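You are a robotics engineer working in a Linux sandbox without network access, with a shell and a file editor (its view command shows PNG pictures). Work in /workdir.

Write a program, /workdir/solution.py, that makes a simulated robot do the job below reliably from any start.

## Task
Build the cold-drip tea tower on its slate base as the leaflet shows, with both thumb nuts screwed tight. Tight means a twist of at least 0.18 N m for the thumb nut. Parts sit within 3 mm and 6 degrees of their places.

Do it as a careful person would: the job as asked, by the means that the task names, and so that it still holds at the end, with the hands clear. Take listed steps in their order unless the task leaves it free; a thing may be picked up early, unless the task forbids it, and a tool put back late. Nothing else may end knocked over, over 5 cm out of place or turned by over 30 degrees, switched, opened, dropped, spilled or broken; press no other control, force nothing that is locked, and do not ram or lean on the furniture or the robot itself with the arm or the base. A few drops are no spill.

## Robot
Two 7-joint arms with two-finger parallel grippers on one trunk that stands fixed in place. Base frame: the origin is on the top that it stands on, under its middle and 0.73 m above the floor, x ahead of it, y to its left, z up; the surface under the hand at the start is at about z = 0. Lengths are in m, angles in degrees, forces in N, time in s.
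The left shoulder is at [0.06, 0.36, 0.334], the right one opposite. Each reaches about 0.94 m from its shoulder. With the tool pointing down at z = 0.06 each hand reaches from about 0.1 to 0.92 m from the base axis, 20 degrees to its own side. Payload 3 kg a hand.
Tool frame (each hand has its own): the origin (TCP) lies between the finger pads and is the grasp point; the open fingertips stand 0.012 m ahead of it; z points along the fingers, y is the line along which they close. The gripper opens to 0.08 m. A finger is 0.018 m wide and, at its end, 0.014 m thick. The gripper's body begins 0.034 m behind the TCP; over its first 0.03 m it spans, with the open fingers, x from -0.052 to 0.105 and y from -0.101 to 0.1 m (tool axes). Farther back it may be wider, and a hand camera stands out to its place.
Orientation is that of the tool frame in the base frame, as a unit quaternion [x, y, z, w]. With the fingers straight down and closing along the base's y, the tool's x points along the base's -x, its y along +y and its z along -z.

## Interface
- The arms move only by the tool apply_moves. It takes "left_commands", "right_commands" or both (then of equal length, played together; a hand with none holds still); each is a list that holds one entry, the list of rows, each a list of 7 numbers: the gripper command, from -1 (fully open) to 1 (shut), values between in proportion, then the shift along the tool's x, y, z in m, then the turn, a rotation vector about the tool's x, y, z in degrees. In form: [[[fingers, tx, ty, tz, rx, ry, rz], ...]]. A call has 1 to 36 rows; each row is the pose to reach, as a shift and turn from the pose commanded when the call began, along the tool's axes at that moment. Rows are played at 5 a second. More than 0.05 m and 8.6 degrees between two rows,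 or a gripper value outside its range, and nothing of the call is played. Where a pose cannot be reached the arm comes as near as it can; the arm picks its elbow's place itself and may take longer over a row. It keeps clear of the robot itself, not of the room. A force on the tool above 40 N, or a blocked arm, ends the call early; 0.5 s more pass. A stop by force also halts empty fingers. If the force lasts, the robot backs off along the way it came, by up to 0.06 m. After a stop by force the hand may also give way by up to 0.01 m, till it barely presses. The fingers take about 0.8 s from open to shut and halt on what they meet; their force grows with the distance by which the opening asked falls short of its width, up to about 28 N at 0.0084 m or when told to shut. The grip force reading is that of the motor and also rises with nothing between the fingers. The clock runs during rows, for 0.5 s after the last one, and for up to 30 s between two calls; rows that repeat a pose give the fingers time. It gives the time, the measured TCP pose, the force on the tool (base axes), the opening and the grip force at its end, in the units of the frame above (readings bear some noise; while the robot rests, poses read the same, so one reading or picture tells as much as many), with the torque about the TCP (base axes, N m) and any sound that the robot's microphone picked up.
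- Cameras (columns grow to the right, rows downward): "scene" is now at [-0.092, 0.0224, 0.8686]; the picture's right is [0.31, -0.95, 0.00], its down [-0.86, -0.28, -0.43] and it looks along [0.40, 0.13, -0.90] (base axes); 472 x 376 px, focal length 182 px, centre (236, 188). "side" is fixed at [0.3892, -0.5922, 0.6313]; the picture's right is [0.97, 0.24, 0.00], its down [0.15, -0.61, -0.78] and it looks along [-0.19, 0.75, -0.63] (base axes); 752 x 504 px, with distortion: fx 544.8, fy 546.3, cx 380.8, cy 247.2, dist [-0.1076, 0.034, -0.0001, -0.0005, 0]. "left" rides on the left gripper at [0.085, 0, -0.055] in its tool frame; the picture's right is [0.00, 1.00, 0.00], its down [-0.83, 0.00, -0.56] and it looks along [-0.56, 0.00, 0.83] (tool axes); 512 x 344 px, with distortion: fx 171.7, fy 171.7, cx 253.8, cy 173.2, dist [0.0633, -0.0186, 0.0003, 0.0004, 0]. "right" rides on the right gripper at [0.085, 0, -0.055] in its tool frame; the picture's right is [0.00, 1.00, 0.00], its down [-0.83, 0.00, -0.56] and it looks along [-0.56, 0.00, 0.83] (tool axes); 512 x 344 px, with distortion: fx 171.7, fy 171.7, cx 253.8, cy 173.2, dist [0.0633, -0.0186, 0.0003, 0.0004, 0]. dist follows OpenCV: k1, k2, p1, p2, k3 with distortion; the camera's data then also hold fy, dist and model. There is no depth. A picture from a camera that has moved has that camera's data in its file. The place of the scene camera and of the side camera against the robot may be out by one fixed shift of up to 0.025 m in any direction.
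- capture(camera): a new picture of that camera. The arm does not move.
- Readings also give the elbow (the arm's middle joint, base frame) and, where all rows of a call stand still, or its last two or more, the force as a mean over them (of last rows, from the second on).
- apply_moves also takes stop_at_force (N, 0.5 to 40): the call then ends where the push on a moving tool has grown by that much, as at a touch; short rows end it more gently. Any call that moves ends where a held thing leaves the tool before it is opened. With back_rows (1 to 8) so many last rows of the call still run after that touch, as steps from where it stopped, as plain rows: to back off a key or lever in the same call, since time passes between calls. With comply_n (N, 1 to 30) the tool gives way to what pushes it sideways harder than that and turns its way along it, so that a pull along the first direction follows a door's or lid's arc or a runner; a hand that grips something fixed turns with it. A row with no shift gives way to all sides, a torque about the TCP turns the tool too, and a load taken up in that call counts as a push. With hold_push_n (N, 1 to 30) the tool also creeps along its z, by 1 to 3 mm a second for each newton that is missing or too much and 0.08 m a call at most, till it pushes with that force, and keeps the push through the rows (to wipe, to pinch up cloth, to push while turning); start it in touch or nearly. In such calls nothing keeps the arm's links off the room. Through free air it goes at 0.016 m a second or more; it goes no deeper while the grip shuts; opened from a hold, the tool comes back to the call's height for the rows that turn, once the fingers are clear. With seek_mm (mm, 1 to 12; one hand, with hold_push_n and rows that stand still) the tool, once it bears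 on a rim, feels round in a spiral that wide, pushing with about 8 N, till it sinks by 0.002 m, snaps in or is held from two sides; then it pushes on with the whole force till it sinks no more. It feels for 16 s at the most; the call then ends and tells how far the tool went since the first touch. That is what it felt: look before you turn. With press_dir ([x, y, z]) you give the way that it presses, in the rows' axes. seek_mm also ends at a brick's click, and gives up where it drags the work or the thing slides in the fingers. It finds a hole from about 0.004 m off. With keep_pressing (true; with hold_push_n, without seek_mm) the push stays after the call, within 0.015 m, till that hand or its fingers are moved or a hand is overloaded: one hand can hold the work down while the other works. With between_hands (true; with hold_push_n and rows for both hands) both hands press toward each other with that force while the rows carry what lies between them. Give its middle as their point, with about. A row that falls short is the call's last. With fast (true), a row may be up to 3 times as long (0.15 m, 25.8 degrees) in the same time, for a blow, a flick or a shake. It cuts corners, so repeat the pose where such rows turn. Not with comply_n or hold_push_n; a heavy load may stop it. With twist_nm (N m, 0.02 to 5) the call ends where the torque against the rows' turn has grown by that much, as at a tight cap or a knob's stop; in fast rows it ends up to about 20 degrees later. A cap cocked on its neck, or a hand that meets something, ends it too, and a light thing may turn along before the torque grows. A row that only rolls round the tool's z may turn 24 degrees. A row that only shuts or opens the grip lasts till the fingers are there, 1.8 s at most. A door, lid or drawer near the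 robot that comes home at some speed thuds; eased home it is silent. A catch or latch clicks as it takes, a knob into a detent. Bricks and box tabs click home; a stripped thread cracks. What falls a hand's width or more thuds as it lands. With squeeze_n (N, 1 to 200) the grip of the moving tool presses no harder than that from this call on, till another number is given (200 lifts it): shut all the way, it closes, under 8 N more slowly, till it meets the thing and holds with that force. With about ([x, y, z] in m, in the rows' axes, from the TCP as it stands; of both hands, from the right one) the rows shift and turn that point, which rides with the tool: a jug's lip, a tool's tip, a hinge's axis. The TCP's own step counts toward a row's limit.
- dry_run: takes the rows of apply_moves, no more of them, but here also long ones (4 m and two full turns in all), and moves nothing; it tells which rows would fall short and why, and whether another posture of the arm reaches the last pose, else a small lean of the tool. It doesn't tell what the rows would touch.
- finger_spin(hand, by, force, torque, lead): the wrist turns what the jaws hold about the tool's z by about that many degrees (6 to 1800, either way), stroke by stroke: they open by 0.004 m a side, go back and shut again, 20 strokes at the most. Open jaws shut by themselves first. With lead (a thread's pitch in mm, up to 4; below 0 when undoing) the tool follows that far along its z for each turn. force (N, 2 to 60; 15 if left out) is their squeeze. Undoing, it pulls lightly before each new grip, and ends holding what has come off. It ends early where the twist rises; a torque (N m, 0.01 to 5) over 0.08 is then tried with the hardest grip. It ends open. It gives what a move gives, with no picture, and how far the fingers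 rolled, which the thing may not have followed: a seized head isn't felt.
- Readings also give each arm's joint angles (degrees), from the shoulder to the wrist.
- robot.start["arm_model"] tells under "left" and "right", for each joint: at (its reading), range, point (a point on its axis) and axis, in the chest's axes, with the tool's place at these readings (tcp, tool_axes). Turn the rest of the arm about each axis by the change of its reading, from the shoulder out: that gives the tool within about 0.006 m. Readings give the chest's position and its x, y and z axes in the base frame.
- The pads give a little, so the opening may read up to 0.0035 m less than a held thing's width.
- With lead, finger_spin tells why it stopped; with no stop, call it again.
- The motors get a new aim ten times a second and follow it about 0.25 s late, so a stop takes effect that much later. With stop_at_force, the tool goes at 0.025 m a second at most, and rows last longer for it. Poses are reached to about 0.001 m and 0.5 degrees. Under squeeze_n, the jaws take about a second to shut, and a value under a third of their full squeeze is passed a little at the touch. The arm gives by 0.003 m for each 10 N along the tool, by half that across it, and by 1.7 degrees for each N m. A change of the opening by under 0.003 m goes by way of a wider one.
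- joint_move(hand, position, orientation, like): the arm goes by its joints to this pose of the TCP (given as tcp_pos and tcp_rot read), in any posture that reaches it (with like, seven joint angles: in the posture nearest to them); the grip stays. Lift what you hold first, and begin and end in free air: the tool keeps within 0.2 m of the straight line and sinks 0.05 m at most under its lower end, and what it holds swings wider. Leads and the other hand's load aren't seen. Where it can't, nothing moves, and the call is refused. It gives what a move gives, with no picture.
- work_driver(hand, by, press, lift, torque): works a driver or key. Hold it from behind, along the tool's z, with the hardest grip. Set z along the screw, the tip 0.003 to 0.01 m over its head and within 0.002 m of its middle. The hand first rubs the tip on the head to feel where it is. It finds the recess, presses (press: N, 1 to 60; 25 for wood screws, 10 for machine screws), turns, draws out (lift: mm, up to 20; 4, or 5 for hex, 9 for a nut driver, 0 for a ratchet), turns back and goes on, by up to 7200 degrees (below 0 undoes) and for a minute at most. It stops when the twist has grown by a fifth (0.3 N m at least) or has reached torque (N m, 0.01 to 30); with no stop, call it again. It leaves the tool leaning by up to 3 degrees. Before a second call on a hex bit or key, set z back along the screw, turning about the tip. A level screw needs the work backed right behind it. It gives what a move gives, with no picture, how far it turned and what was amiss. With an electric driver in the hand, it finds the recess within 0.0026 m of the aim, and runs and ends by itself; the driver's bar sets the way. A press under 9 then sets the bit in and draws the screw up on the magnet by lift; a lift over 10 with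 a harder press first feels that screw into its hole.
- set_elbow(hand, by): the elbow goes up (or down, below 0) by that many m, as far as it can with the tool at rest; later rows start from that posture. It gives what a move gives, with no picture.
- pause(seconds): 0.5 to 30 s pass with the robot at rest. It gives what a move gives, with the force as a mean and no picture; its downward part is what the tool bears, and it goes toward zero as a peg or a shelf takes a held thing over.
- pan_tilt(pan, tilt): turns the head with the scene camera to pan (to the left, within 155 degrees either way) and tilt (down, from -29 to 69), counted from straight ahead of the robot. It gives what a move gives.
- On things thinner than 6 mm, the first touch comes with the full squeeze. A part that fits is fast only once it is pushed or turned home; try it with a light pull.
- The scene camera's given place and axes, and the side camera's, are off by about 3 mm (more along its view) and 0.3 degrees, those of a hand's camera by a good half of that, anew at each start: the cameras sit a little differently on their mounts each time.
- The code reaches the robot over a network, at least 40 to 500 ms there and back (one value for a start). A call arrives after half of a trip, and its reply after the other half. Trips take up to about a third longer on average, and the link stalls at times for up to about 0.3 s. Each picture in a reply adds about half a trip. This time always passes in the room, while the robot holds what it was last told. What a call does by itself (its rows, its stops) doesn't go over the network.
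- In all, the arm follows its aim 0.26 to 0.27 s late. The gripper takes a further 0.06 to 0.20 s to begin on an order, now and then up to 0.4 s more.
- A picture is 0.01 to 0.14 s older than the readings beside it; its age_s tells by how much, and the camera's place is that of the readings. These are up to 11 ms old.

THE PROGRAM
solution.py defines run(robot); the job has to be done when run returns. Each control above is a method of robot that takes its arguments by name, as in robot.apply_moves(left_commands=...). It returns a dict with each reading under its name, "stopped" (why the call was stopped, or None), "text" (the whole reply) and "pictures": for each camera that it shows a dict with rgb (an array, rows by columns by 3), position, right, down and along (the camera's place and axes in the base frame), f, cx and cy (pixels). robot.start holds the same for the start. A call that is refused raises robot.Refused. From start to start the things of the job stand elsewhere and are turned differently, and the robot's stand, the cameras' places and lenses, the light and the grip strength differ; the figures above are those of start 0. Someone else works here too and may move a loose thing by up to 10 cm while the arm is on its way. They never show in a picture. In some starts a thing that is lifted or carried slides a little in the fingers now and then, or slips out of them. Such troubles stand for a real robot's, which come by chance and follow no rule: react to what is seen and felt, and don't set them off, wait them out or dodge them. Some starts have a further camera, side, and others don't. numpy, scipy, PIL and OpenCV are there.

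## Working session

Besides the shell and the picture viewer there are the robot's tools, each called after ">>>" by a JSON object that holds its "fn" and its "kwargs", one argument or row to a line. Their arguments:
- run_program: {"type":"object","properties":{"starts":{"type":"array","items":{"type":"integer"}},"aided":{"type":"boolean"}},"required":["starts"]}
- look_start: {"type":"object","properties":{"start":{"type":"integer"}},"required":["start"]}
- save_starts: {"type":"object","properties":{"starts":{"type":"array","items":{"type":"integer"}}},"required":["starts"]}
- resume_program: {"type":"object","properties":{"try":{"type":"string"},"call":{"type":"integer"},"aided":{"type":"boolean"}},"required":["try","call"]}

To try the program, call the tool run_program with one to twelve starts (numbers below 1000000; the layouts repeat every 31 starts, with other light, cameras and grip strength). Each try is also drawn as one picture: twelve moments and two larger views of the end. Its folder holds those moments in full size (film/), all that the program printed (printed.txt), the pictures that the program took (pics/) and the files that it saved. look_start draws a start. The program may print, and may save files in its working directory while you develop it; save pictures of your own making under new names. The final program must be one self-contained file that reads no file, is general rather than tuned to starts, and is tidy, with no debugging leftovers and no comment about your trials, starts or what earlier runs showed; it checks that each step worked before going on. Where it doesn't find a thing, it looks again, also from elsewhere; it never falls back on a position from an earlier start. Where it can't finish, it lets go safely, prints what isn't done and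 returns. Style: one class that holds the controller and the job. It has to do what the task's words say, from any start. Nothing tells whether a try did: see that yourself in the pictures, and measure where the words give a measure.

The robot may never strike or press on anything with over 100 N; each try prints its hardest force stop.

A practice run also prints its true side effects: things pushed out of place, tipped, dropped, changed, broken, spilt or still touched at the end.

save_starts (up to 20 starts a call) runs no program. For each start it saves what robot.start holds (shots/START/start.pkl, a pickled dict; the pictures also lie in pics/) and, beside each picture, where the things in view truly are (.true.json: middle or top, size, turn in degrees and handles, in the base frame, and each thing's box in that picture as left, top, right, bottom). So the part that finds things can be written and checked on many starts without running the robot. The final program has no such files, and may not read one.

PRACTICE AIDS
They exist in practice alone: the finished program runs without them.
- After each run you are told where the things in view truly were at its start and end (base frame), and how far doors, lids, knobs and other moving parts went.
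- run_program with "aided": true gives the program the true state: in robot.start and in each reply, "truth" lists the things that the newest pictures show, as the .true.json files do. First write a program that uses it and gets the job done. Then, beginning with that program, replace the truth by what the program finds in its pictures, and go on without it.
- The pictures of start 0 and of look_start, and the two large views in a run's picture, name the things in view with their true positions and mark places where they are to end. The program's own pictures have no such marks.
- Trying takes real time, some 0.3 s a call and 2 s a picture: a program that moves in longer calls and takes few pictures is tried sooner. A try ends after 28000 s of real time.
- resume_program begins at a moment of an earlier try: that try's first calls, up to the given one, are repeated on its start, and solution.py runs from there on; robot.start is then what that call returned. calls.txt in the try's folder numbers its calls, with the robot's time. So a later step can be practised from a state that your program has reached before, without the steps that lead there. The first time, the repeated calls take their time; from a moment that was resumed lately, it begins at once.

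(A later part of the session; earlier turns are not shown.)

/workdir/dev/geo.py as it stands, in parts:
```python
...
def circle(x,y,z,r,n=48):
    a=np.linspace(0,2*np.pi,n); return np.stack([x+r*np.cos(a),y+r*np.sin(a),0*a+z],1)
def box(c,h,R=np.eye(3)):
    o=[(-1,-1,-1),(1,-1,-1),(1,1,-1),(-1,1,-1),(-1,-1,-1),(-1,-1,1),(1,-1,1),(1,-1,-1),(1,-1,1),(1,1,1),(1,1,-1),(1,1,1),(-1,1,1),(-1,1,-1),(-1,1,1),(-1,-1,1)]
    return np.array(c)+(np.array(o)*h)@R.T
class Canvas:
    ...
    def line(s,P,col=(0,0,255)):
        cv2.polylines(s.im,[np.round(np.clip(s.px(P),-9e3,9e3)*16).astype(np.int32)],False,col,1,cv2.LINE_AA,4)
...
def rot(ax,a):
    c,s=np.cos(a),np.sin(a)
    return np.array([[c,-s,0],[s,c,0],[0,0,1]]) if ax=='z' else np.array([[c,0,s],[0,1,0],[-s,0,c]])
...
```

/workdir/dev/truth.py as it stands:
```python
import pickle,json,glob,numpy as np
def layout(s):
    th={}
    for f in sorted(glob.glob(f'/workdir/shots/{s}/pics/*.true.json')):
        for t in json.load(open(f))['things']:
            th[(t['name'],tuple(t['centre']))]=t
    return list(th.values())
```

View /workdir/tmp/a.png

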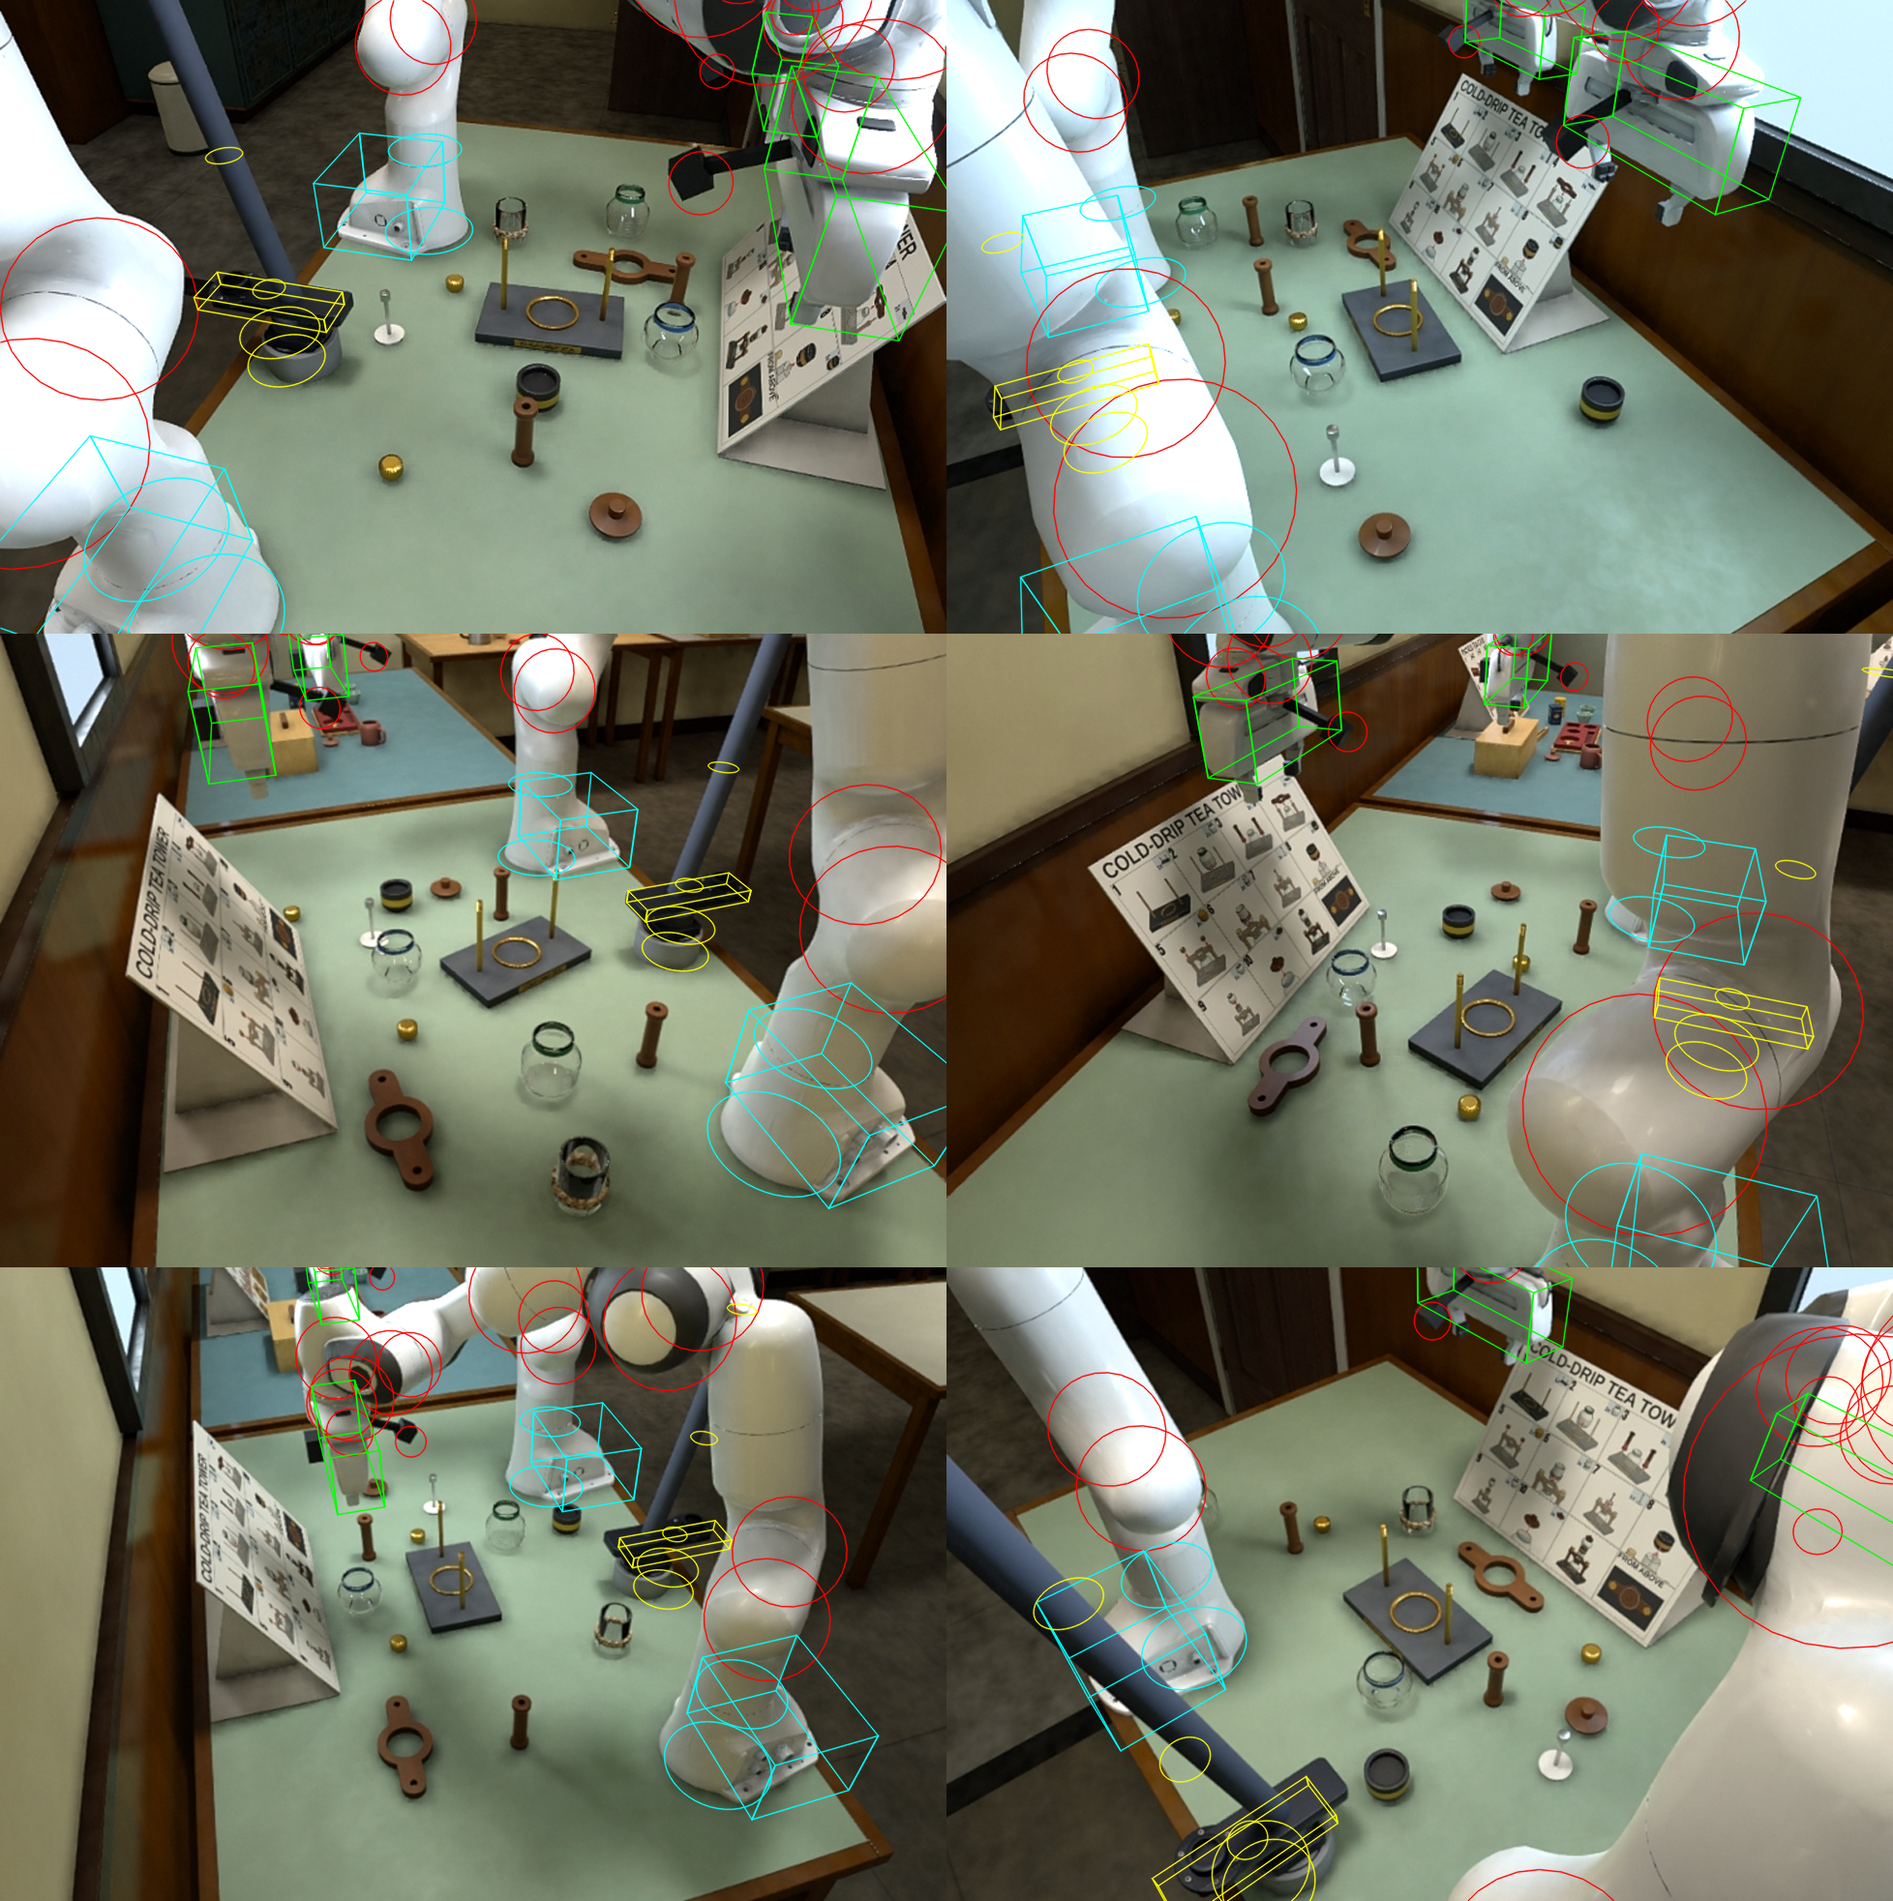

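```bash
cd /workdir; python3 - <<'EOF'
import sys; sys.path.insert(0,'/workdir/dev')
from geo import *
S=pickle.load(open('runs/005_start0/shots.pkl','rb'))
ims=[]
for i in (4,5,6,1):
    cv=Canvas(S[i],2,1.5)
    for y in(0.36,-0.36):
        cv.line(box((-0.017,y,0.005),(0.077,0.095,0.005)),(255,255,0)); cv.line(circle(0.06,y,0,0.072),(255,255,0)); cv.line(circle(0.06,y,0.14,0.056),(255,255,0))
    cv.line(circle(-0.015,0,0,0.05),(0,255,255));cv.line(circle(-0.015,0,0.05,0.05),(0,255,255))
    cv.line(box((-0.025,0,0.10),(0.09,0.028,0.01)),(0,255,255))
    for z in(0.12,0.2,0.3): cv.line(circle(-0.015-0.12*(z-0.11),0,z,0.02),(0,255,255))
    cv.line(box((0.645,0.164,0.133),(0.21,0.0965,0.1325),rot('z',np.radians(-92))))
    ims.append(cv.im[::-1,::-1])
cv2.imwrite('/workdir/tmp/a.png',np.vstack([np.hstack(ims[i:i+2]) for i in(0,2)]))
EOF
```

```text
(no output)
```

View /workdir/tmp/a.png

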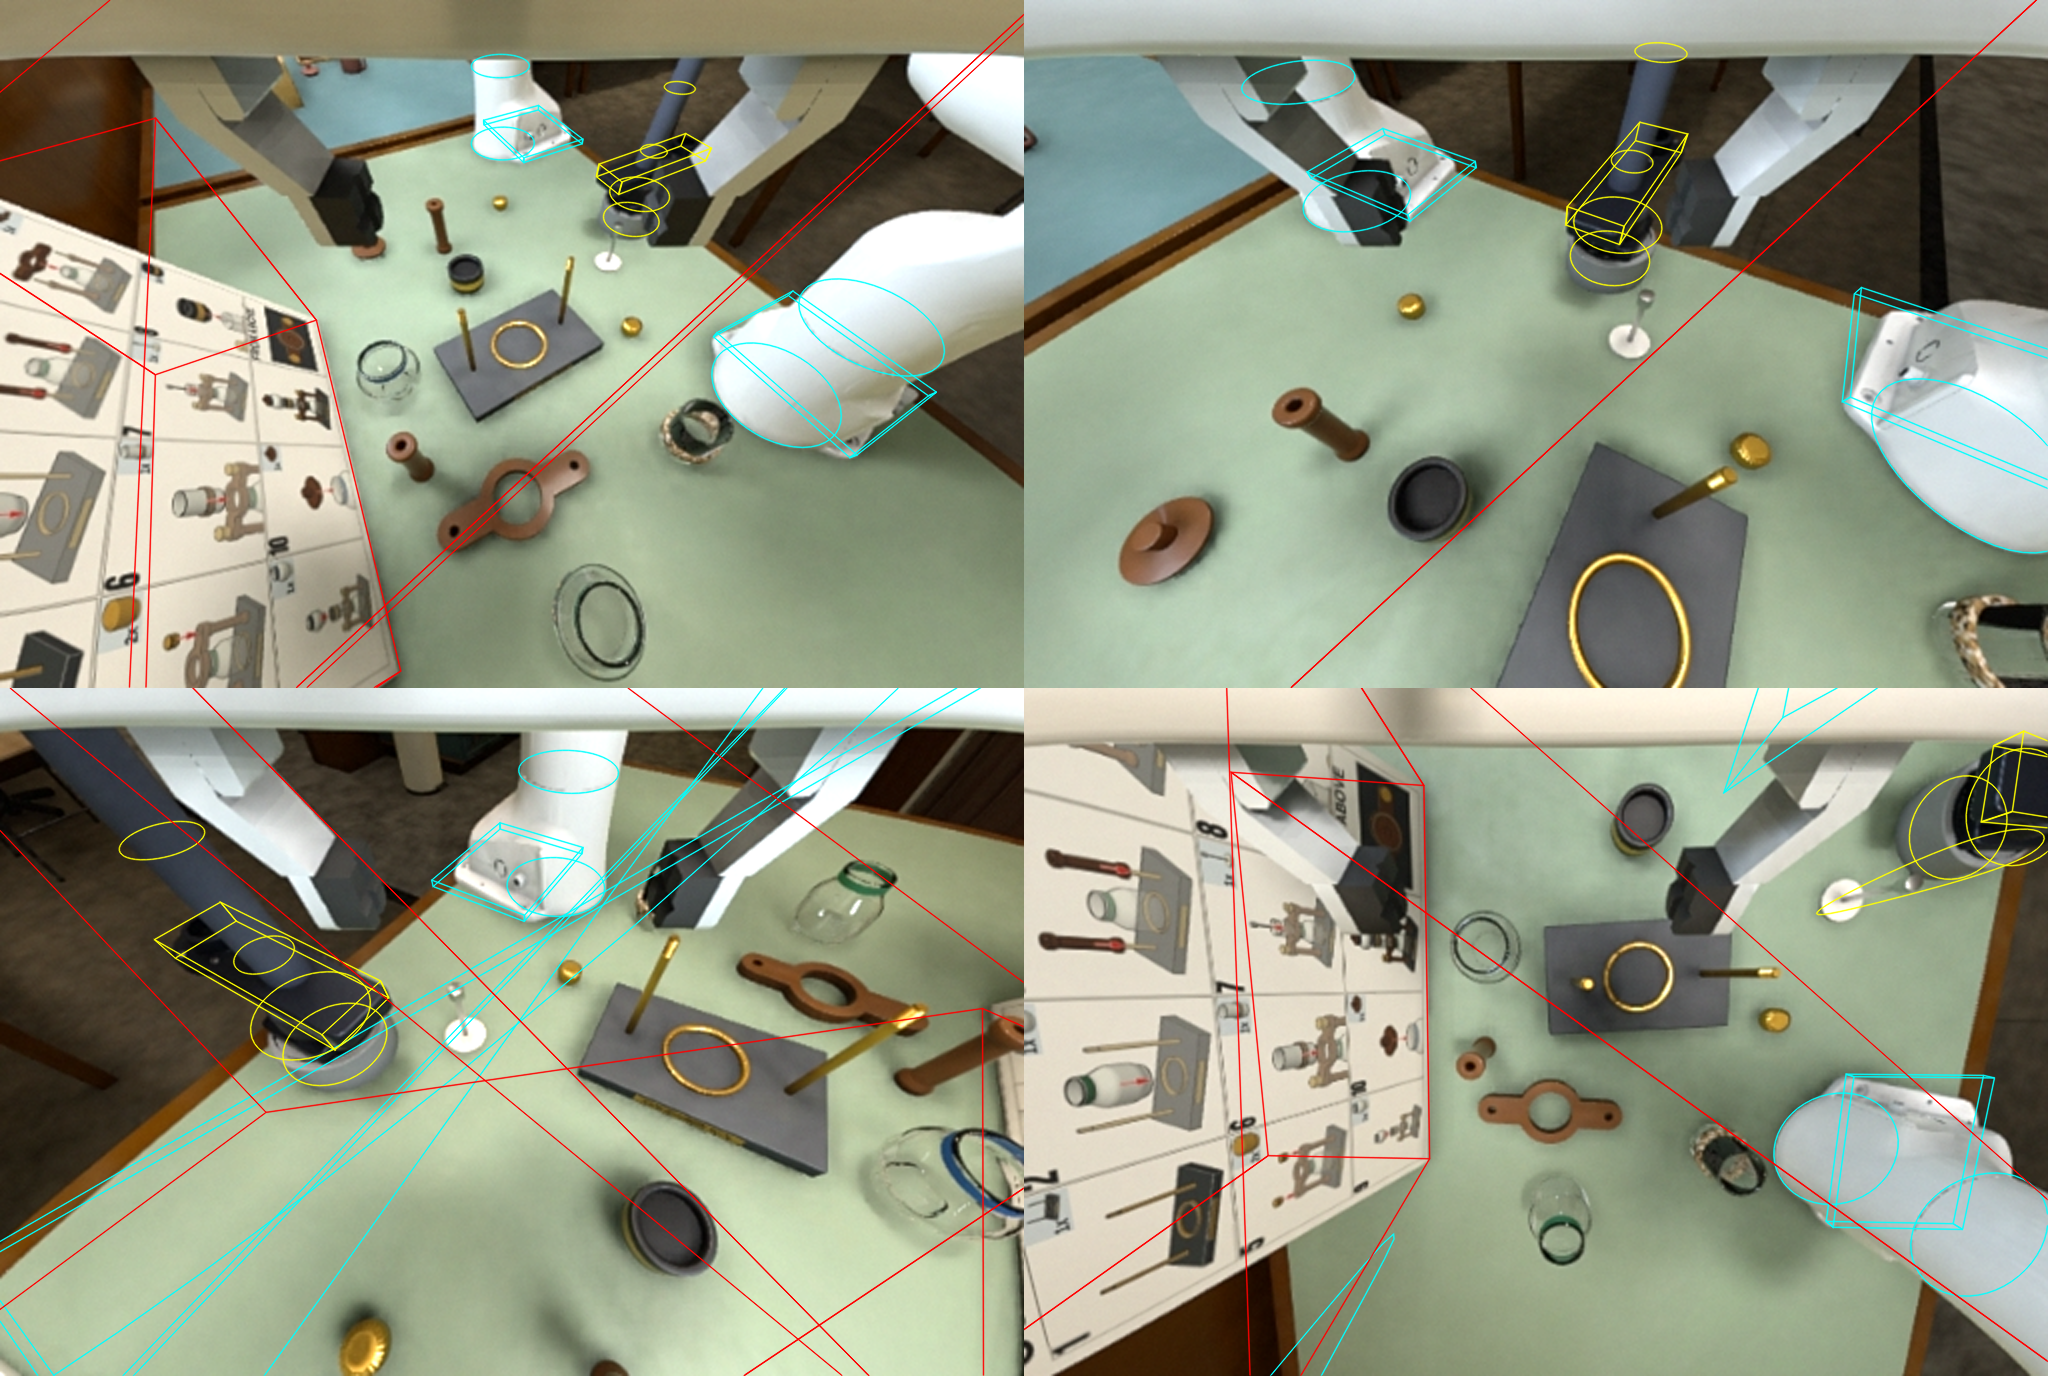

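```bash
cd /workdir; cat > dev/motion.py <<'EOF'
"""Builds the cold-drip tea tower with two arms and their hand cameras."""
import cv2
import numpy as np
from scipy.spatial.transform import Rotation

HANDS = ("left", "right")
SIDE = {"left": 1.0, "right": -1.0}
SHOULDER = {hand: np.array([0.06, 0.36 * SIDE[hand], 0.334]) for hand in HANDS}
LINKS = np.array([(0, 0, 0), (0, 0, 0), (0, 0, .316), (.0825, 0, 0), (-.0825, 0, .384), (0, 0, 0), (-.088, 0, .207)])
UP = np.array([0.0, 0.0, 1.0])

# Balls that cover an arm: link, centre in the link's frame, radius.  Link 6 is the tool.
ARM_BALLS = (
    [(0, 0, y, 0, .066) for y in (-.065, .065)]
    + [(2, 0, 0, z, .066) for z in (-.2, -.1)]
    + [(3, 0, y, 0, .068) for y in (-.05, .05)]
    + [(4, 0, 0, z, .07) for z in (-.3, -.22)]
    + [(4, 0, y, z, r) for y, z, r in ((.04, -.14, .06), (.07, -.07, .055), (.075, 0, .062), (0, 0, .062))]
    + [(5, -.088, 0, z, .058) for z in (-.01, .035)]
    + [(6, 0, 0, -.14, .05), (6, 0, .07, -.138, .034), (6, 0, -.07, -.138, .034)]
    + [(6, 0, y, -.098, .032) for y in np.linspace(-.075, .075, 7)]
    + [(6, 0, y, -.07, .025) for y in np.linspace(-.08, .08, 7)]
    + [(6, x, y, -.044, .01) for x in (-.011, .011) for y in np.linspace(-.092, .092, 14)]
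    + [(6, -.037, y, z, .018) for y in (-.018, .018) for z in (-.072, -.095)]
    + [(6, .094, 0, -.068, .025), (6, .065, 0, -.085, .012), (6, .045, 0, -.096, .012)]
)
# Balls of one finger: distance from its pad, place along the tool's z, radius.
FINGER_BALLS = ((.007, .004, .008), (.009, -.006, .009), (.014, -.017, .011), (.015, -.027, .012))


class TeaTower:
    def __init__(self, robot):
        self.robot = robot
        self.state = dict(robot.start)
        self.limits = np.radians(robot.start["arm_model"]["left"]["range"])
        self.opening = {hand: 0.08 for hand in HANDS}
        self.aim = {hand: self.pose(hand) for hand in HANDS}
        self.load = {hand: None for hand in HANDS}

    # ------------------------------------------------------------------ kinematics

    @staticmethod
    def turn(axis, angle):
        """Rotation matrices about y or z, for any array of angles in radians."""
        c, s = np.cos(angle), np.sin(angle)
        o, l = np.zeros_like(c), np.ones_like(c)
        rows = (c, -s, o, s, c, o, o, o, l) if axis == "z" else (c, o, s, o, l, o, -s, o, c)
        return np.stack(rows, -1).reshape(np.shape(angle) + (3, 3))

    def attitude(self, yaw, lean=0.0):
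        """The tool pointing down, turned by yaw; a positive lean raises its camera."""
        yaw, lean = np.broadcast_arrays(np.radians(yaw), np.radians(lean))
        return self.turn("z", yaw) @ self.turn("y", np.pi + lean)

    @staticmethod
    def yaw_and_lean(rot):
        return np.degrees(np.arctan2(-rot[0, 1], rot[1, 1])), np.degrees(np.arctan2(rot[2, 0], -rot[2, 2]))

    @staticmethod
    def bearing(hand, point):
        offset = np.asarray(point)[..., :2] - SHOULDER[hand][:2]
        return np.degrees(np.arctan2(offset[..., 1], offset[..., 0]))

    def twist(self, hand, point, yaw):
        """The yaw counted from the arm's own direction, within the range of the last joint."""
        middle = -45 * SIDE[hand]
        return (yaw - self.bearing(hand, point) - middle + 180) % 360 - 180 + middle

    def frames(self, hand, joints):
        """Origins (n, 7, 3) and axes (n, 7, 3, 3) of the links for n postures."""
        origin = np.tile(SHOULDER[hand], (len(joints), 1))
        axes = np.tile(np.eye(3), (len(joints), 1, 1))
        origins, rotations = [], []
        for i, link in enumerate(LINKS):
            origin = origin + axes @ link
            axes = axes @ (self.turn("y", joints[:, i]) if i % 2 else self.turn("z", -SIDE[hand] * joints[:, i]))
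            origins.append(origin)
            rotations.append(axes)
        return np.stack(origins, 1), np.stack(rotations, 1)

    def solve(self, hand, joints, points, rots, rounds):
        """The postures nearest to the given ones that reach the poses, and their room to the joint limits."""
        for _ in range(rounds + 1):
            origins, axes = self.frames(hand, joints)
            spin = -SIDE[hand] * axes[:, :, :, 2]
            spin[:, 1::2] = axes[:, 1::2, :, 1]
            jacobian = np.concatenate([np.cross(spin, origins[:, 6:] - origins), 0.3 * spin], 2)
            error = np.hstack([points - origins[:, 6],
                               0.3 * Rotation.from_matrix(rots @ axes[:, 6].transpose(0, 2, 1)).as_rotvec()])
            square = jacobian.transpose(0, 2, 1) @ jacobian + 1e-5 * np.eye(6)
            step = (jacobian @ np.linalg.solve(square, error[..., None]))[..., 0]
            joints = joints + step / np.maximum(1, np.abs(step).max(1, keepdims=True) / 0.4)
        room = np.degrees(np.minimum(joints - self.limits[:, 0], self.limits[:, 1] - joints))
        room[:, 3] = np.minimum(room[:, 3], np.degrees(joints[:, 3]) - 40)
        return joints, np.where(np.linalg.norm(error, axis=1) < 0.004, room.min(1), -90.0)

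    def posture(self, hand, points, yaws, leans):
        """Elbow-up postures for the poses, and their room to the joint limits in degrees."""
        seed = np.tile([0.0, 10, 0, 130, 0, 40, 0], (len(points), 1))
        seed[:, 0] = -SIDE[hand] * self.bearing(hand, points)
        seed[:, 6] = SIDE[hand] * self.twist(hand, points, yaws)
        return self.solve(hand, np.radians(seed), points, self.attitude(yaws, leans), 14)

    # ------------------------------------------------------------------ clearance

    def balls(self, hand, joints, opening, load=None):
        """Centres (n, m, 3) and radii (m) of the balls that cover the arm and its load."""
        rows = ARM_BALLS + [(6, 0, s * (opening / 2 + y), z, r) for s in (-1, 1) for y, z, r in FINGER_BALLS]
        rows = np.array(rows + [(6, *ball) for ball in (load or [])])
        origins, axes = self.frames(hand, joints)
        link = rows[:, 0].astype(int)
        return origins[:, link] + np.einsum("nmij,mj->nmi", axes[:, link], rows[:, 1:4]), rows[:, 4]

    @staticmethod
    def distance(points, solids):
        """Distance from points to the nearest upright solid (x, y, yaw, half x, half y, rounding, foot, top)."""
        nearest = np.full(points.shape[:-1], np.inf)
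        for x, y, yaw, half_x, half_y, rounding, foot, top in solids:
            dx, dy = points[..., 0] - x, points[..., 1] - y
            if half_x or half_y:
                c, s = np.cos(np.radians(yaw)), np.sin(np.radians(yaw))
                dx, dy = np.abs(c * dx + s * dy) - half_x, np.abs(c * dy - s * dx) - half_y
                across = np.hypot(np.maximum(dx, 0), np.maximum(dy, 0)) + np.minimum(np.maximum(dx, dy), 0) - rounding
            else:
                across = np.hypot(dx, dy) - rounding
            along = np.maximum(foot - points[..., 2], points[..., 2] - top)
            outside = np.hypot(np.maximum(across, 0), np.maximum(along, 0))
            nearest = np.minimum(nearest, outside + np.minimum(np.maximum(across, along), 0))
        return nearest

    def robot_solids(self, hand, other_joints=None):
        """The mast, the arms' feet and the other arm."""
        other = HANDS[hand == "left"]
        solids = [(0, 0, 0, 0, 0, .055, 0, .09), (-.02, 0, 0, .09, .03, 0, .08, .11)]
        solids += [(-0.15 * (z + .05), 0, 0, 0, 0, .033, z, z + .1) for z in np.arange(.1, .9, .1)]
        for x, y, _ in SHOULDER.values():
            solids += [(x, y, 0, 0, 0, .072, 0, .06), (x, y, 0, 0, 0, .064, 0, .3), (x - .085, y, 0, .07, .095, 0, 0, .03),
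                       (x - .07, y, 0, .07, .07, 0, 0, .13)]
        centres, radii = self.balls(other, self.joints(other)[None] if other_joints is None else other_joints, 0.08)
        solids += [(x, y, 0, 0, 0, r, z - r, z + r) for (x, y, z), r in zip(centres[0], radii) if r > .024]
        return solids

    def clearance(self, hand, joints, solids, opening, load=None):
        """For each posture, the gap between the moving arm and the solids, the table or its own shoulder."""
        centres, radii = self.balls(hand, joints, opening, load)
        gaps = self.distance(centres[:, 4:], solids) - radii[4:]
        table = (centres[..., 2] - radii)[:, :len(ARM_BALLS)].min(1)
        own = np.linalg.norm(centres[:, 8:, None] - centres[:, None, :4], axis=3) - radii[8:, None] - radii[:4]
        return np.minimum(np.minimum(gaps.min(1), table), own.min((1, 2)) + 0.03)

    # ------------------------------------------------------------------ moving

    def call(self, control, **arguments):
        reply = getattr(self.robot, control)(**arguments)
        self.state.update(reply)
        return reply

    def pose(self, hand):
        return np.array(self.state[hand + "_tcp_pos"]), Rotation.from_quat(self.state[hand + "_tcp_rot"]).as_matrix()

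    def joints(self, hand):
        return np.radians(self.state[hand + "_joint angles"])

    def play(self, hand, poses, **options):
        """Moves the tool through the poses, one row each; returns why it was stopped, or None."""
        grip = float(np.clip(1 - self.opening[hand] / 0.04, -1, 1))
        for first in range(0, len(poses), 36):
            point, rot = self.aim[hand]
            part = poses[first:first + 36]
            rows = [[grip, *(rot.T @ (p - point)).tolist(), *Rotation.from_matrix(rot.T @ r).as_rotvec(degrees=True).tolist()]
                    for p, r in part]
            stopped = self.call("apply_moves", **{hand + "_commands": [rows]}, **options)["stopped"]
            self.aim[hand] = part[-1]
            if stopped or "hold_push_n" in options or np.linalg.norm(self.pose(hand)[0] - part[-1][0]) > 0.008:
                self.aim[hand] = self.pose(hand)
                return stopped or "not there"
        return None

    def line(self, start, end, step):
        """Poses along a straight line, no more than step apart."""
        turn = Rotation.from_matrix(start[1].T @ end[1]).as_rotvec()
        count = int(max(np.linalg.norm(end[0] - start[0]) / step, np.linalg.norm(turn) / 0.1) + 0.999) or 1
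        return [(start[0] + (end[0] - start[0]) * t, start[1] @ Rotation.from_rotvec(turn * t).as_matrix())
                for t in np.arange(1, count + 1) / count]

    def slide(self, hand, point, rot=None, step=0.02, **options):
        end = np.array(point, float), self.aim[hand][1] if rot is None else rot
        return self.play(hand, self.line(self.aim[hand], end, step), **options)

    def within_reach(self, hand, way):
        """Pushes rows of (radius, bearing, height, twist, lean) out or in till the wrist can follow."""
        way = way.copy()
        twist, lean = np.radians(way[:, 3]), np.radians(way[:, 4])
        out = np.sin(lean) * np.cos(twist)
        flat = np.sqrt(1 - out ** 2)
        rise = way[:, 2] + 0.207 * np.cos(lean) + 0.088 * out * np.cos(lean) / flat - 0.334
        aside = (0.207 + 0.088 * out / flat) * np.sin(lean) * np.sin(twist)
        near, far = (np.sqrt(np.maximum(reach ** 2 - rise ** 2 - aside ** 2, 0.01)) for reach in (0.24, 0.69))
        offset = 0.207 * out - 0.088 * flat
        way[:, 0] = np.clip(way[:, 0], near - offset, far - offset)
        return way

    def polar(self, hand, point, yaw, lean):
        radius = np.linalg.norm(point[:2] - SHOULDER[hand][:2])
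        return np.array([radius, self.bearing(hand, point), point[2], self.twist(hand, point, yaw), lean])

    def sweep(self, hand, corners, step):
        """Poses along arcs round the shoulder through the corners, easing into each."""
        ways = []
        for a, b in zip(corners, corners[1:]):
            change = b - a
            length = np.linalg.norm([change[0], np.radians(change[1]) * max(a[0], b[0]), change[2]])
            angle = np.hypot(change[1] + change[3], change[4])
            if length > 1e-4 or angle > 0.1:
                count = int(1.2 * max(length / step, angle / 7.5)) + 2
                t = np.arange(1, count + 1) / count
                ways.append(a + np.outer(t - 0.19 * np.sin(2 * np.pi * t) / (2 * np.pi), change))
        way = np.vstack(ways) if ways else corners[-1][None]
        way[:-1] = self.within_reach(hand, way[:-1])
        bearing = np.radians(way[:, 1])
        points = np.column_stack([SHOULDER[hand][0] + way[:, 0] * np.cos(bearing),
                                  SHOULDER[hand][1] + way[:, 0] * np.sin(bearing), way[:, 2]])
        return list(zip(points, self.attitude(way[:, 1] + way[:, 3], way[:, 4])))

    def follow(self, hand, joints, poses):
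        """The postures that the arm is expected to pass, or None where it could not follow."""
        passed = []
        for point, rot in poses:
            joints, room = self.solve(hand, joints.reshape(1, 7), point[None], rot[None], 2)
            if room[0] < 0:
                return None
            passed.append(joints[0])
        return np.array(passed)

    def route(self, hand, point, yaw, lean, solids):
        """The lowest way over everything to the pose; failing that, the one with the widest gap."""
        start = self.polar(hand, self.aim[hand][0], *self.yaw_and_lean(self.aim[hand][1]))
        end = self.polar(hand, point, yaw, lean)
        step = 0.028 if self.load[hand] else 0.042
        best, widest = None, 0.002
        heights = [None] + [z for z in np.arange(0.1, 0.5, 0.04) if z > min(start[2], end[2])]
        for radius in (None, 0.33, 0.5):
            for height in heights:
                corners = [start, end]
                if height is not None:
                    over = np.array(corners)
                    over[:, 2] = np.maximum(height, over[:, 2])
                    middle = [] if radius is None else [np.array([radius, *corner[1:]]) for corner in over]
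                    corners = [start, *self.within_reach(hand, np.array([over[0], *middle, over[1]])), end]
                elif radius is not None:
                    continue
                poses = [self.aim[hand]]
                for pose in self.sweep(hand, corners, step):
                    poses += self.line(poses[-1], pose, 0.048) if self.apart(poses[-1], pose) else [pose]
                joints = self.follow(hand, self.joints(hand), poses)
                if joints is None:
                    continue
                gaps = self.clearance(hand, joints, solids, self.opening[hand], self.load[hand])
                points = np.array([p for p, _ in poses])
                away = np.minimum(np.linalg.norm(points - points[0], axis=1) * 0.3 + gaps[0],
                                  np.linalg.norm(points - points[-1], axis=1) * 0.3 + gaps[-1])
                tight = gaps < np.minimum(0.025, away - 0.002)
                if not tight.any():
                    return poses[1:]
                if gaps[tight].min() > widest:
                    best, widest = poses[1:], gaps[tight].min()
        return best

    @staticmethod
    def apart(a, b):
        return np.linalg.norm(a[0] - b[0]) > 0.049 or Rotation.from_matrix(a[1].T @ b[1]).magnitude() > 0.148
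EOF
cat > dev/aided1.py <<'EOF'

import pickle, time
SL=0.016
PARTS={ # radius, height, grasp height, grip width, opening
 'carafe':(.036,.08,.075,.046,.07),'pillar':(.0135,.09,.087,.027,.05),'yoke':(.039,.014,.0145,.034,.055),
 'thumb nut':(.0135,.021,.016,.027,.05),'leaf chamber':(.0295,.068,.058,.048,.07),'filter':(.021,.078,.078,.01,.035),
 'drip valve':(.027,.04,.032,.054,.078),'water globe':(.036,.074,.069,.05,.075),'globe lid':(.028,.027,.027,.018,.045)}
class Aided(TeaTower):
    def log(s,h,tag):
        p,R=s.pose(h); st=s.state
        print(f"{st['t']:6.1f} {h[0]} {tag:14s} p",np.round(p*1000,1),'e',np.round((p-s.aim[h][0])*1000,1),np.round(Rotation.from_matrix(s.aim[h][1].T@R).as_rotvec(degrees=True),1),'F',st[h+'_force'],'T',st[h+'_ft_torque'],'w',st[h+'_grip_width'],st[h+'_gripper_force'],'q',np.round(st[h+'_joint angles']).astype(int))
    def call(s,control,**a):
        r=super().call(control,**a)
        extra={k:v for k,v in r.items() if k not in s.robot.start and 'joints allow' not in k}
        if r['stopped'] or extra: print('   >>',control,r['stopped'],extra)
        return r
    def cap(s,c,tag=''):
        o=s.call('capture',camera=c); d=dict(o['pictures'][c]); d['tag']=tag; d['cam']=c; d['truth']=o.get('truth')
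        for h in HANDS: d[h+'_pose']=s.pose(h); d[h+'_w']=s.state[h+'_grip_width']
        s.shots.append(d); return d
    def solids(s,hand,skip=None):
        out=s.robot_solids(hand)
        for t in s.T:
            if t is skip: continue
            x,y,_=t['centre']; z0,z1=t['foot_top_z']; a=np.radians(t['yaw']); u=np.array([np.cos(a),np.sin(a)])
            if t['name']=='slate base':
                out+=[(x,y,t['yaw'],.1,.06,0,0,.02)]+[(x+k*.07*u[0],y+k*.07*u[1],0,0,0,.004,0,.139) for k in(-1,1)]
            elif t['name']=='leaflet':
                for z in np.arange(0,.26,.0265): out.append((x+z*.28,y,t['yaw'],.21,.0965-z*.28,0,0,z+.0265))
            elif t['name']=='yoke': out+=[(x,y,t['yaw'],.07,0,.017,z0,z1),(x,y,0,0,0,.039,z0,z1)]
            else: out.append((x,y,0,0,0,t['size'][0]/2,z0,z1))
        return out
    def go(s,h,p,yaw,lean=0,skip=None):
        p=np.array(p,float); t0=time.time()
        way=s.route(h,p,yaw,lean,s.solids(h,skip)); 
        if way is None: raise RuntimeError(f'no route {h} {p} {yaw}')
        pred=s.follow(h,s.joints(h),way)[-1]; t1=time.time()-t0
        r=s.play(h,way); s.log(h,f'go{len(way)} {t1:.1f}s'); print('      pred dq',np.round(np.degrees(s.joints(h)-pred)).astype(int), 'zmax',round(max(w[0][2] for w in way),2))
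        return r
    def park(s,h):
        p=np.array([0.3,0.64*SIDE[h],0.36])
        if np.linalg.norm(s.aim[h][0]-p)>0.02:
            s.go(h,p,s.bearing(h,p)); s.call('set_elbow',hand=h,by=0.2); s.log(h,'elbow')
    def grip(s,h,w,**k):
        s.opening[h]=w; s.play(h,[s.aim[h]],**k)
    def options(s,h,pts,opening,skip,yaws,lean):
        n=len(yaws); gap=np.full(n,1.); room=np.full(n,90.)
        so=s.solids(h,skip)
        for p in pts:
            P=np.broadcast_to(p,(n,3))
            q,r=s.posture(h,P,yaws,np.full(n,lean)); room=np.minimum(room,r); gap=np.minimum(gap,s.clearance(h,q,so,opening))
        return np.where((room>3),np.minimum(gap,0.03)+0.0003*np.minimum(room,15)-0.00002*np.abs(s.twist(h,np.broadcast_to(pts[0],(n,3)),yaws)),-1),gap
    def place(s,t,xy,foot,inspect=True):
        name=t['name']; r,hh,gz,gw,op=PARTS[name]; print('=====',name)
        yaws=np.arange(0,360,10.); g=np.array([*t['centre'][:2],gz]); d=np.array([*xy,foot+gz]); pyaws=yaws
        top=0.139 if name in('pillar','yoke','thumb nut','carafe') else foot+0.03
        if name=='filter': top=foot+0.068
        hover=top+0.012-foot
        if name=='yoke':
            yaws=t['yaw']+np.array([0,180.]); pyaws=s.base['yaw']+np.array([0,180.])
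            g=g+0.05*np.column_stack([np.cos(np.radians(yaws)),np.sin(np.radians(yaws)),0*yaws]); d=d+0.05*np.column_stack([np.cos(np.radians(pyaws)),np.sin(np.radians(pyaws)),0*pyaws])
        best=None
        for h in HANDS:
            a,ga=s.options(h,[g,g+0.1*UP],op,t,yaws,0); b,gb=s.options(h,[d+0.002*UP,d+hover*UP],gw+0.012,t,pyaws,0)
            sc=min(a.max(),0.02)+min(b.max(),0.01)+0.1*a.max()+0.1*b.max()
            if best is None or sc>best[0]: best=(sc,h,a.argmax(),b.argmax(),ga[a.argmax()],gb[b.argmax()])
        print(best); _,h,i,j,_,_=best; o=HANDS[h=='left']
        if name=='yoke': g=g[i]; d=d[j]
        s.park(o); s.opening[h]=op
        s.go(h,g+0.1*UP,yaws[i]); s.cap(h,name+' look'); s.log(h,'cap')
        s.slide(h,g+0.03*UP); s.cap(h,name+' near')
        s.slide(h,g,step=0.008); s.log(h,'down'); s.cap(h,name+' at'); s.log(h,'cap')
        s.grip(h,0); s.log(h,'shut')
        s.slide(h,g+0.04*UP,step=0.01); s.call('pause',seconds=1); s.log(h,'lift'); s.cap(h,name+' held')
        R=s.aim[h][1]; c=np.array([*t['centre'][:2],0])-g
        s.load[h]=[(*(R.T@(c+[0,0,z])),r) for z in np.linspace(min(r,hh/2),hh-min(r,hh/2),4)]
        if name=='yoke': s.load[h]=[(*(R.T@(c+[0,0,.007])+[k,0,0]),.017) for k in(-.07,-.04,0,.04,.07)]
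        if inspect:
            P=np.array([0.38,0.08*SIDE[h],0.4]); s.go(h,P,-90*SIDE[h],skip=t)
            for lean,dz in((-56,0.03-hh/2),):
                s.go(o,P+[0,0.085*SIDE[o],dz],-90*SIDE[o],lean,skip=t); s.cap(o,name+' side')
            s.go(o,P+[0,0.085*SIDE[o],-0.04-gz],-90*SIDE[o],-60,skip=t) if foot<0.13 else None
            s.cap(o,name+' under'); s.park(o)
        s.go(h,d+hover*UP,pyaws[j],skip=t); s.cap(h,name+' hover'); s.log(h,'cap')
        r1=s.slide(h,d+(hover-0.022)*UP,step=0.0015,stop_at_force=3); s.log(h,'enter')
        if not r1: r1=s.slide(h,d-0.015*UP,step=0.002,stop_at_force=3); s.log(h,'seat')
        s.cap(h,name+' seated'); print('   FOOT',s.pose(h)[0][2]-gz)
        if name=='thumb nut':
            for _ in range(3):
                rep=s.call('finger_spin',hand=h,by=1800,torque=0.25,lead=1.5); s.aim[h]=s.pose(h); print(rep['text'][-600:]); s.log(h,'spin')
                s.opening[h]=s.state[h+'_grip_width']
                if rep['stopped']: break
        foot=s.pose(h)[0][2]-gz
        s.grip(h,gw+0.014); s.load[h]=None
        s.slide(h,s.aim[h][0]+0.06*UP,step=0.012); s.cap(h,name+' placed'); print([x for x in s.state['truth'] if x['name'] in(name,'slate base')])
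        t['centre']=[*xy,0]; t['foot_top_z']=[foot,foot+hh]
        if name=='yoke': t['yaw']=s.base['yaw']
    def run(s):
        s.shots=[]; s.T=[dict(t) for t in s.robot.start['truth']]
        get=lambda n:[t for t in s.T if t['name']==n]
        s.base=b=get('slate base')[0]; c=np.array(b['centre'][:2]); u=np.array([np.cos(np.radians(b['yaw'])),np.sin(np.radians(b['yaw']))])
        try:
            s.place(get('carafe')[0],c,SL)
            for k in(0,1): s.place(get('pillar')[k],c+u*.07*(2*k-1),SL,k==0)
            s.place(get('yoke')[0],c,SL+.09)
            for k in(0,1): s.place(get('thumb nut')[k],c+u*.07*(2*k-1),SL+.104,k==0)
            s.place(get('leaf chamber')[0],c,SL+.104-.02)
            z=get('leaf chamber')[0]['foot_top_z']
            s.place(get('filter')[0],c,z[0]+.003)
            s.place(get('drip valve')[0],c,z[1]-.008)
            s.place(get('water globe')[0],c,get('drip valve')[0]['foot_top_z'][1]-.008)
            s.place(get('globe lid')[0],c,get('water globe')[0]['foot_top_z'][1]-.004)
        finally:
            pickle.dump(s.shots,open('shots.pkl','wb'))
def run(robot):
    np.set_printoptions(suppress=True,linewidth=200)
    Aided(robot).run()
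EOF
cat dev/motion.py dev/aided1.py > solution.py
cat > dev/fake.py <<'EOF'
"""kinematic stand-in for offline planner checks"""
import pickle,numpy as np,sys
sys.path.insert(0,'/workdir/dev')
from scipy.spatial.transform import Rotation
from truth import layout
class Fake:
    class Refused(Exception): pass
    def __init__(s,n,T):
        s.start=pickle.load(open(f'/workdir/shots/{n}/start.pkl','rb')); s.start['truth']=layout(n); s.st=dict(s.start); s.k=T(s); s.calls=0
    def apply_moves(s,**a):
        s.calls+=1
        for h in('left','right'):
            if h+'_commands' not in a: continue
            rows=np.array(a[h+'_commands'][0]); assert len(rows)<=36
            p=np.array(s.st[h+'_tcp_pos']);R=Rotation.from_quat(s.st[h+'_tcp_rot']).as_matrix(); q=np.radians(s.st[h+'_joint angles'])[None]
            lp,lR=p,R
            for r in rows:
                P=p+R@r[1:4];Q=R@Rotation.from_rotvec(r[4:],degrees=True).as_matrix()
                assert np.linalg.norm(P-lp)<=0.0501 and np.degrees(Rotation.from_matrix(lR.T@Q).magnitude())<=8.6,(P-lp,np.degrees(Rotation.from_matrix(lR.T@Q).magnitude()))
                lp,lR=P,Q; q,room=s.k.solve(h,q,P[None],Q[None],3)
                if room[0]<0: print('FAKE: short',h,P,room,np.degrees(q).round())
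            s.st.update({h+'_tcp_pos':P.tolist(),h+'_tcp_rot':Rotation.from_matrix(Q).as_quat().tolist(),h+'_joint angles':np.degrees(q[0]).tolist(),h+'_grip_width':0.04*(1-rows[-1,0])}); s.st['t']+=0.2*len(rows)+0.8
        return s.st
    def capture(s,camera): return s.st
    def pause(s,seconds): return s.st
    def set_elbow(s,hand,by):
        p=np.array([s.st[hand+'_tcp_pos']]);R=Rotation.from_quat(s.st[hand+'_tcp_rot']).as_matrix(); y,l=s.k.yaw_and_lean(R)
        s.st[hand+'_joint angles']=np.degrees(s.k.posture(hand,p,np.array([y]),np.array([l]))[0][0]).tolist(); return s.st
    def finger_spin(s,**a): return dict(s.st,stopped='x',text='')
EOF
cd tmp; python3 - <<'EOF' 2>&1 | grep -E "=====|^\(|Error|FAKE|go|File" | cut -c1-110 | head -70
import sys; sys.path[:0]=['/workdir','/workdir/dev']
import solution,fake
solution.run(fake.Fake(12,solution.TeaTower))
EOF
```

```text
===== carafe
(np.float64(-0.04910105393281435), 'right', np.int64(8), np.int64(5), np.float64(0.016970374433941657), np.flo
   6.4 l go28 0.1s      p [300. 640. 360.] e [0. 0. 0.] [-0.  0. -0.] F [0.2, 0.7, 0.2] T [-0.02, 0.0, 0.0] w 
  13.0 r go29 0.1s      p [122. 162. 175.] e [0. 0. 0.] [-0. -0. -0.] F [-0.9, -0.1, 0.6] T [0.03, -0.01, 0.0]
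  24.0 r go22 0.0s      p [380. -80. 400.] e [0. 0. 0.] [-0. -0. -0.] F [-0.9, -0.1, 0.6] T [0.03, -0.01, 0.0]
  30.0 l go26 0.1s      p [380.   5. 390.] e [ 0. -0.  0.] [-0.  0. -0.] F [0.2, 0.7, 0.2] T [-0.02, 0.0, 0.0]
  31.6 l go4 0.0s       p [380.   5. 285.] e [ 0. -0.  0.] [-0.  0. -0.] F [0.2, 0.7, 0.2] T [-0.02, 0.0, 0.0]
  37.6 l go26 0.1s      p [300. 640. 360.] e [-0.  0.  0.] [-0. -0. -0.] F [0.2, 0.7, 0.2] T [-0.02, 0.0, 0.0]
  40.4 r go10 0.0s      p [383. -11. 226.] e [0. 0. 0.] [-0.  0. -0.] F [-0.9, -0.1, 0.6] T [0.03, -0.01, 0.0]
===== pillar
(np.float64(0.03191678348858685), 'right', np.int64(4), np.int64(4), np.float64(0.03426338610279328), np.float
  63.6 r go7 0.0s       p [ 323. -166.  187.] e [0. 0. 0.] [-0.  0. -0.] F [-0.9, -0.1, 0.6] T [0.03, -0.01, 0
  73.0 r go14 0.0s      p [380. -80. 400.] e [0. 0. 0.] [-0.  0. -0.] F [-0.9, -0.1, 0.6] T [0.03, -0.01, 0.0]
  79.0 l go26 0.1s      p [380.   5. 385.] e [ 0.  0. -0.] [-0.  0. -0.] F [0.2, 0.7, 0.2] T [-0.02, 0.0, 0.0]
  80.8 l go5 0.0s       p [380.   5. 273.] e [ 0.  0. -0.] [-0.  0. -0.] F [0.2, 0.7, 0.2] T [-0.02, 0.0, 0.0]
  86.8 l go26 0.1s      p [300. 640. 360.] e [-0. -0.  0.] [-0.  0. -0.] F [0.2, 0.7, 0.2] T [-0.02, 0.0, 0.0]
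  89.6 r go10 0.0s      p [453.   -8.6 238. ] e [0. 0. 0.] [-0.  0. -0.] F [-0.9, -0.1, 0.6] T [0.03, -0.01, 0
===== pillar
(np.float64(-0.12436875133713099), 'left', np.int64(27), np.int64(30), np.float64(-0.03897838204760976), np.fl
 117.0 r go28 0.1s      p [ 300. -640.  360.] e [0. 0. 0.] [-0. -0. -0.] F [-0.9, -0.1, 0.6] T [0.03, -0.01, 0
 127.0 l go42 0.1s      p [ 115. -231.  187.] e [ 0. -0. -0.] [ 0.  0. -0.] F [0.2, 0.7, 0.2] T [-0.02, 0.0, 0
 136.8 l go16 1.3s      p [313.  -13.4 238. ] e [ 0.  0. -0.] [ 0.  0. -0.] F [0.2, 0.7, 0.2] T [-0.02, 0.0, 0
===== yoke
(np.float64(0.005565334552772771), 'left', np.int64(1), np.int64(1), np.float64(-0.008552806224439458), np.flo
 164.6 l go30 0.1s      p [494.7 274.  114.5] e [ 0.  0. -0.] [-0. -0. -0.] F [0.2, 0.7, 0.2] T [-0.02, 0.0, 0
FAKE: short left [0.49474497 0.27396954 0.0795    ] [-1.49123564] [[-32.  18.  38. 146. -30.  22. 120.]]
FAKE: short left [0.49474497 0.27396954 0.062     ] [-5.02451747] [[-29.  21.  34. 145. -34.  20. 124.]]
FAKE: short left [0.49474497 0.27396954 0.0445    ] [-8.22587256] [[-26.  24.  30. 144. -39.  19. 127.]]
FAKE: short left [0.49474497 0.27396954 0.037     ] [-9.50346017] [[-24.  25.  28. 144. -40.  18. 129.]]
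FAKE: short left [0.49474497 0.27396954 0.0295    ] [-10.73687107] [[-23.  26.  27. 143. -42.  17. 130.]]
FAKE: short left [0.49474497 0.27396954 0.022     ] [-11.92904277] [[-22.  27.  25. 143. -43.  17. 131.]]
FAKE: short left [0.49474497 0.27396954 0.0145    ] [-13.08243746] [[-20.  29.  24. 142. -45.  16. 132.]]
FAKE: short left [0.49474497 0.27396954 0.0145    ] [-13.08243746] [[-20.  29.  24. 142. -45.  16. 132.]]
FAKE: short left [0.49474497 0.27396954 0.0245    ] [-11.55224021] [[-22.  27.  26. 143. -43.  17. 131.]]
FAKE: short left [0.49474497 0.27396954 0.0345    ] [-9.95250094] [[-24.  25.  28. 144. -41.  18. 129.]]
FAKE: short left [0.49474497 0.27396954 0.0445    ] [-8.27755295] [[-26.  24.  30. 144. -39.  19. 127.]]
FAKE: short left [0.49474497 0.27396954 0.0545    ] [-6.52025694] [[-27.  22.  32. 145. -36.  20. 126.]]
  File "<stdin>", line 3, in <module>
  File "/workdir/solution.py", line 388, in run
  File "/workdir/solution.py", line 376, in run
  File "/workdir/solution.py", line 350, in place
    P=np.array([0.38,0.08*SIDE[h],0.4]); s.go(h,P,-90*SIDE[h],skip=t)
  File "/workdir/solution.py", line 307, in go
    if way is None: raise RuntimeError(f'no route {h} {p} {yaw}')
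RuntimeError: no route left [0.38 0.08 0.4 ] -90.0
```

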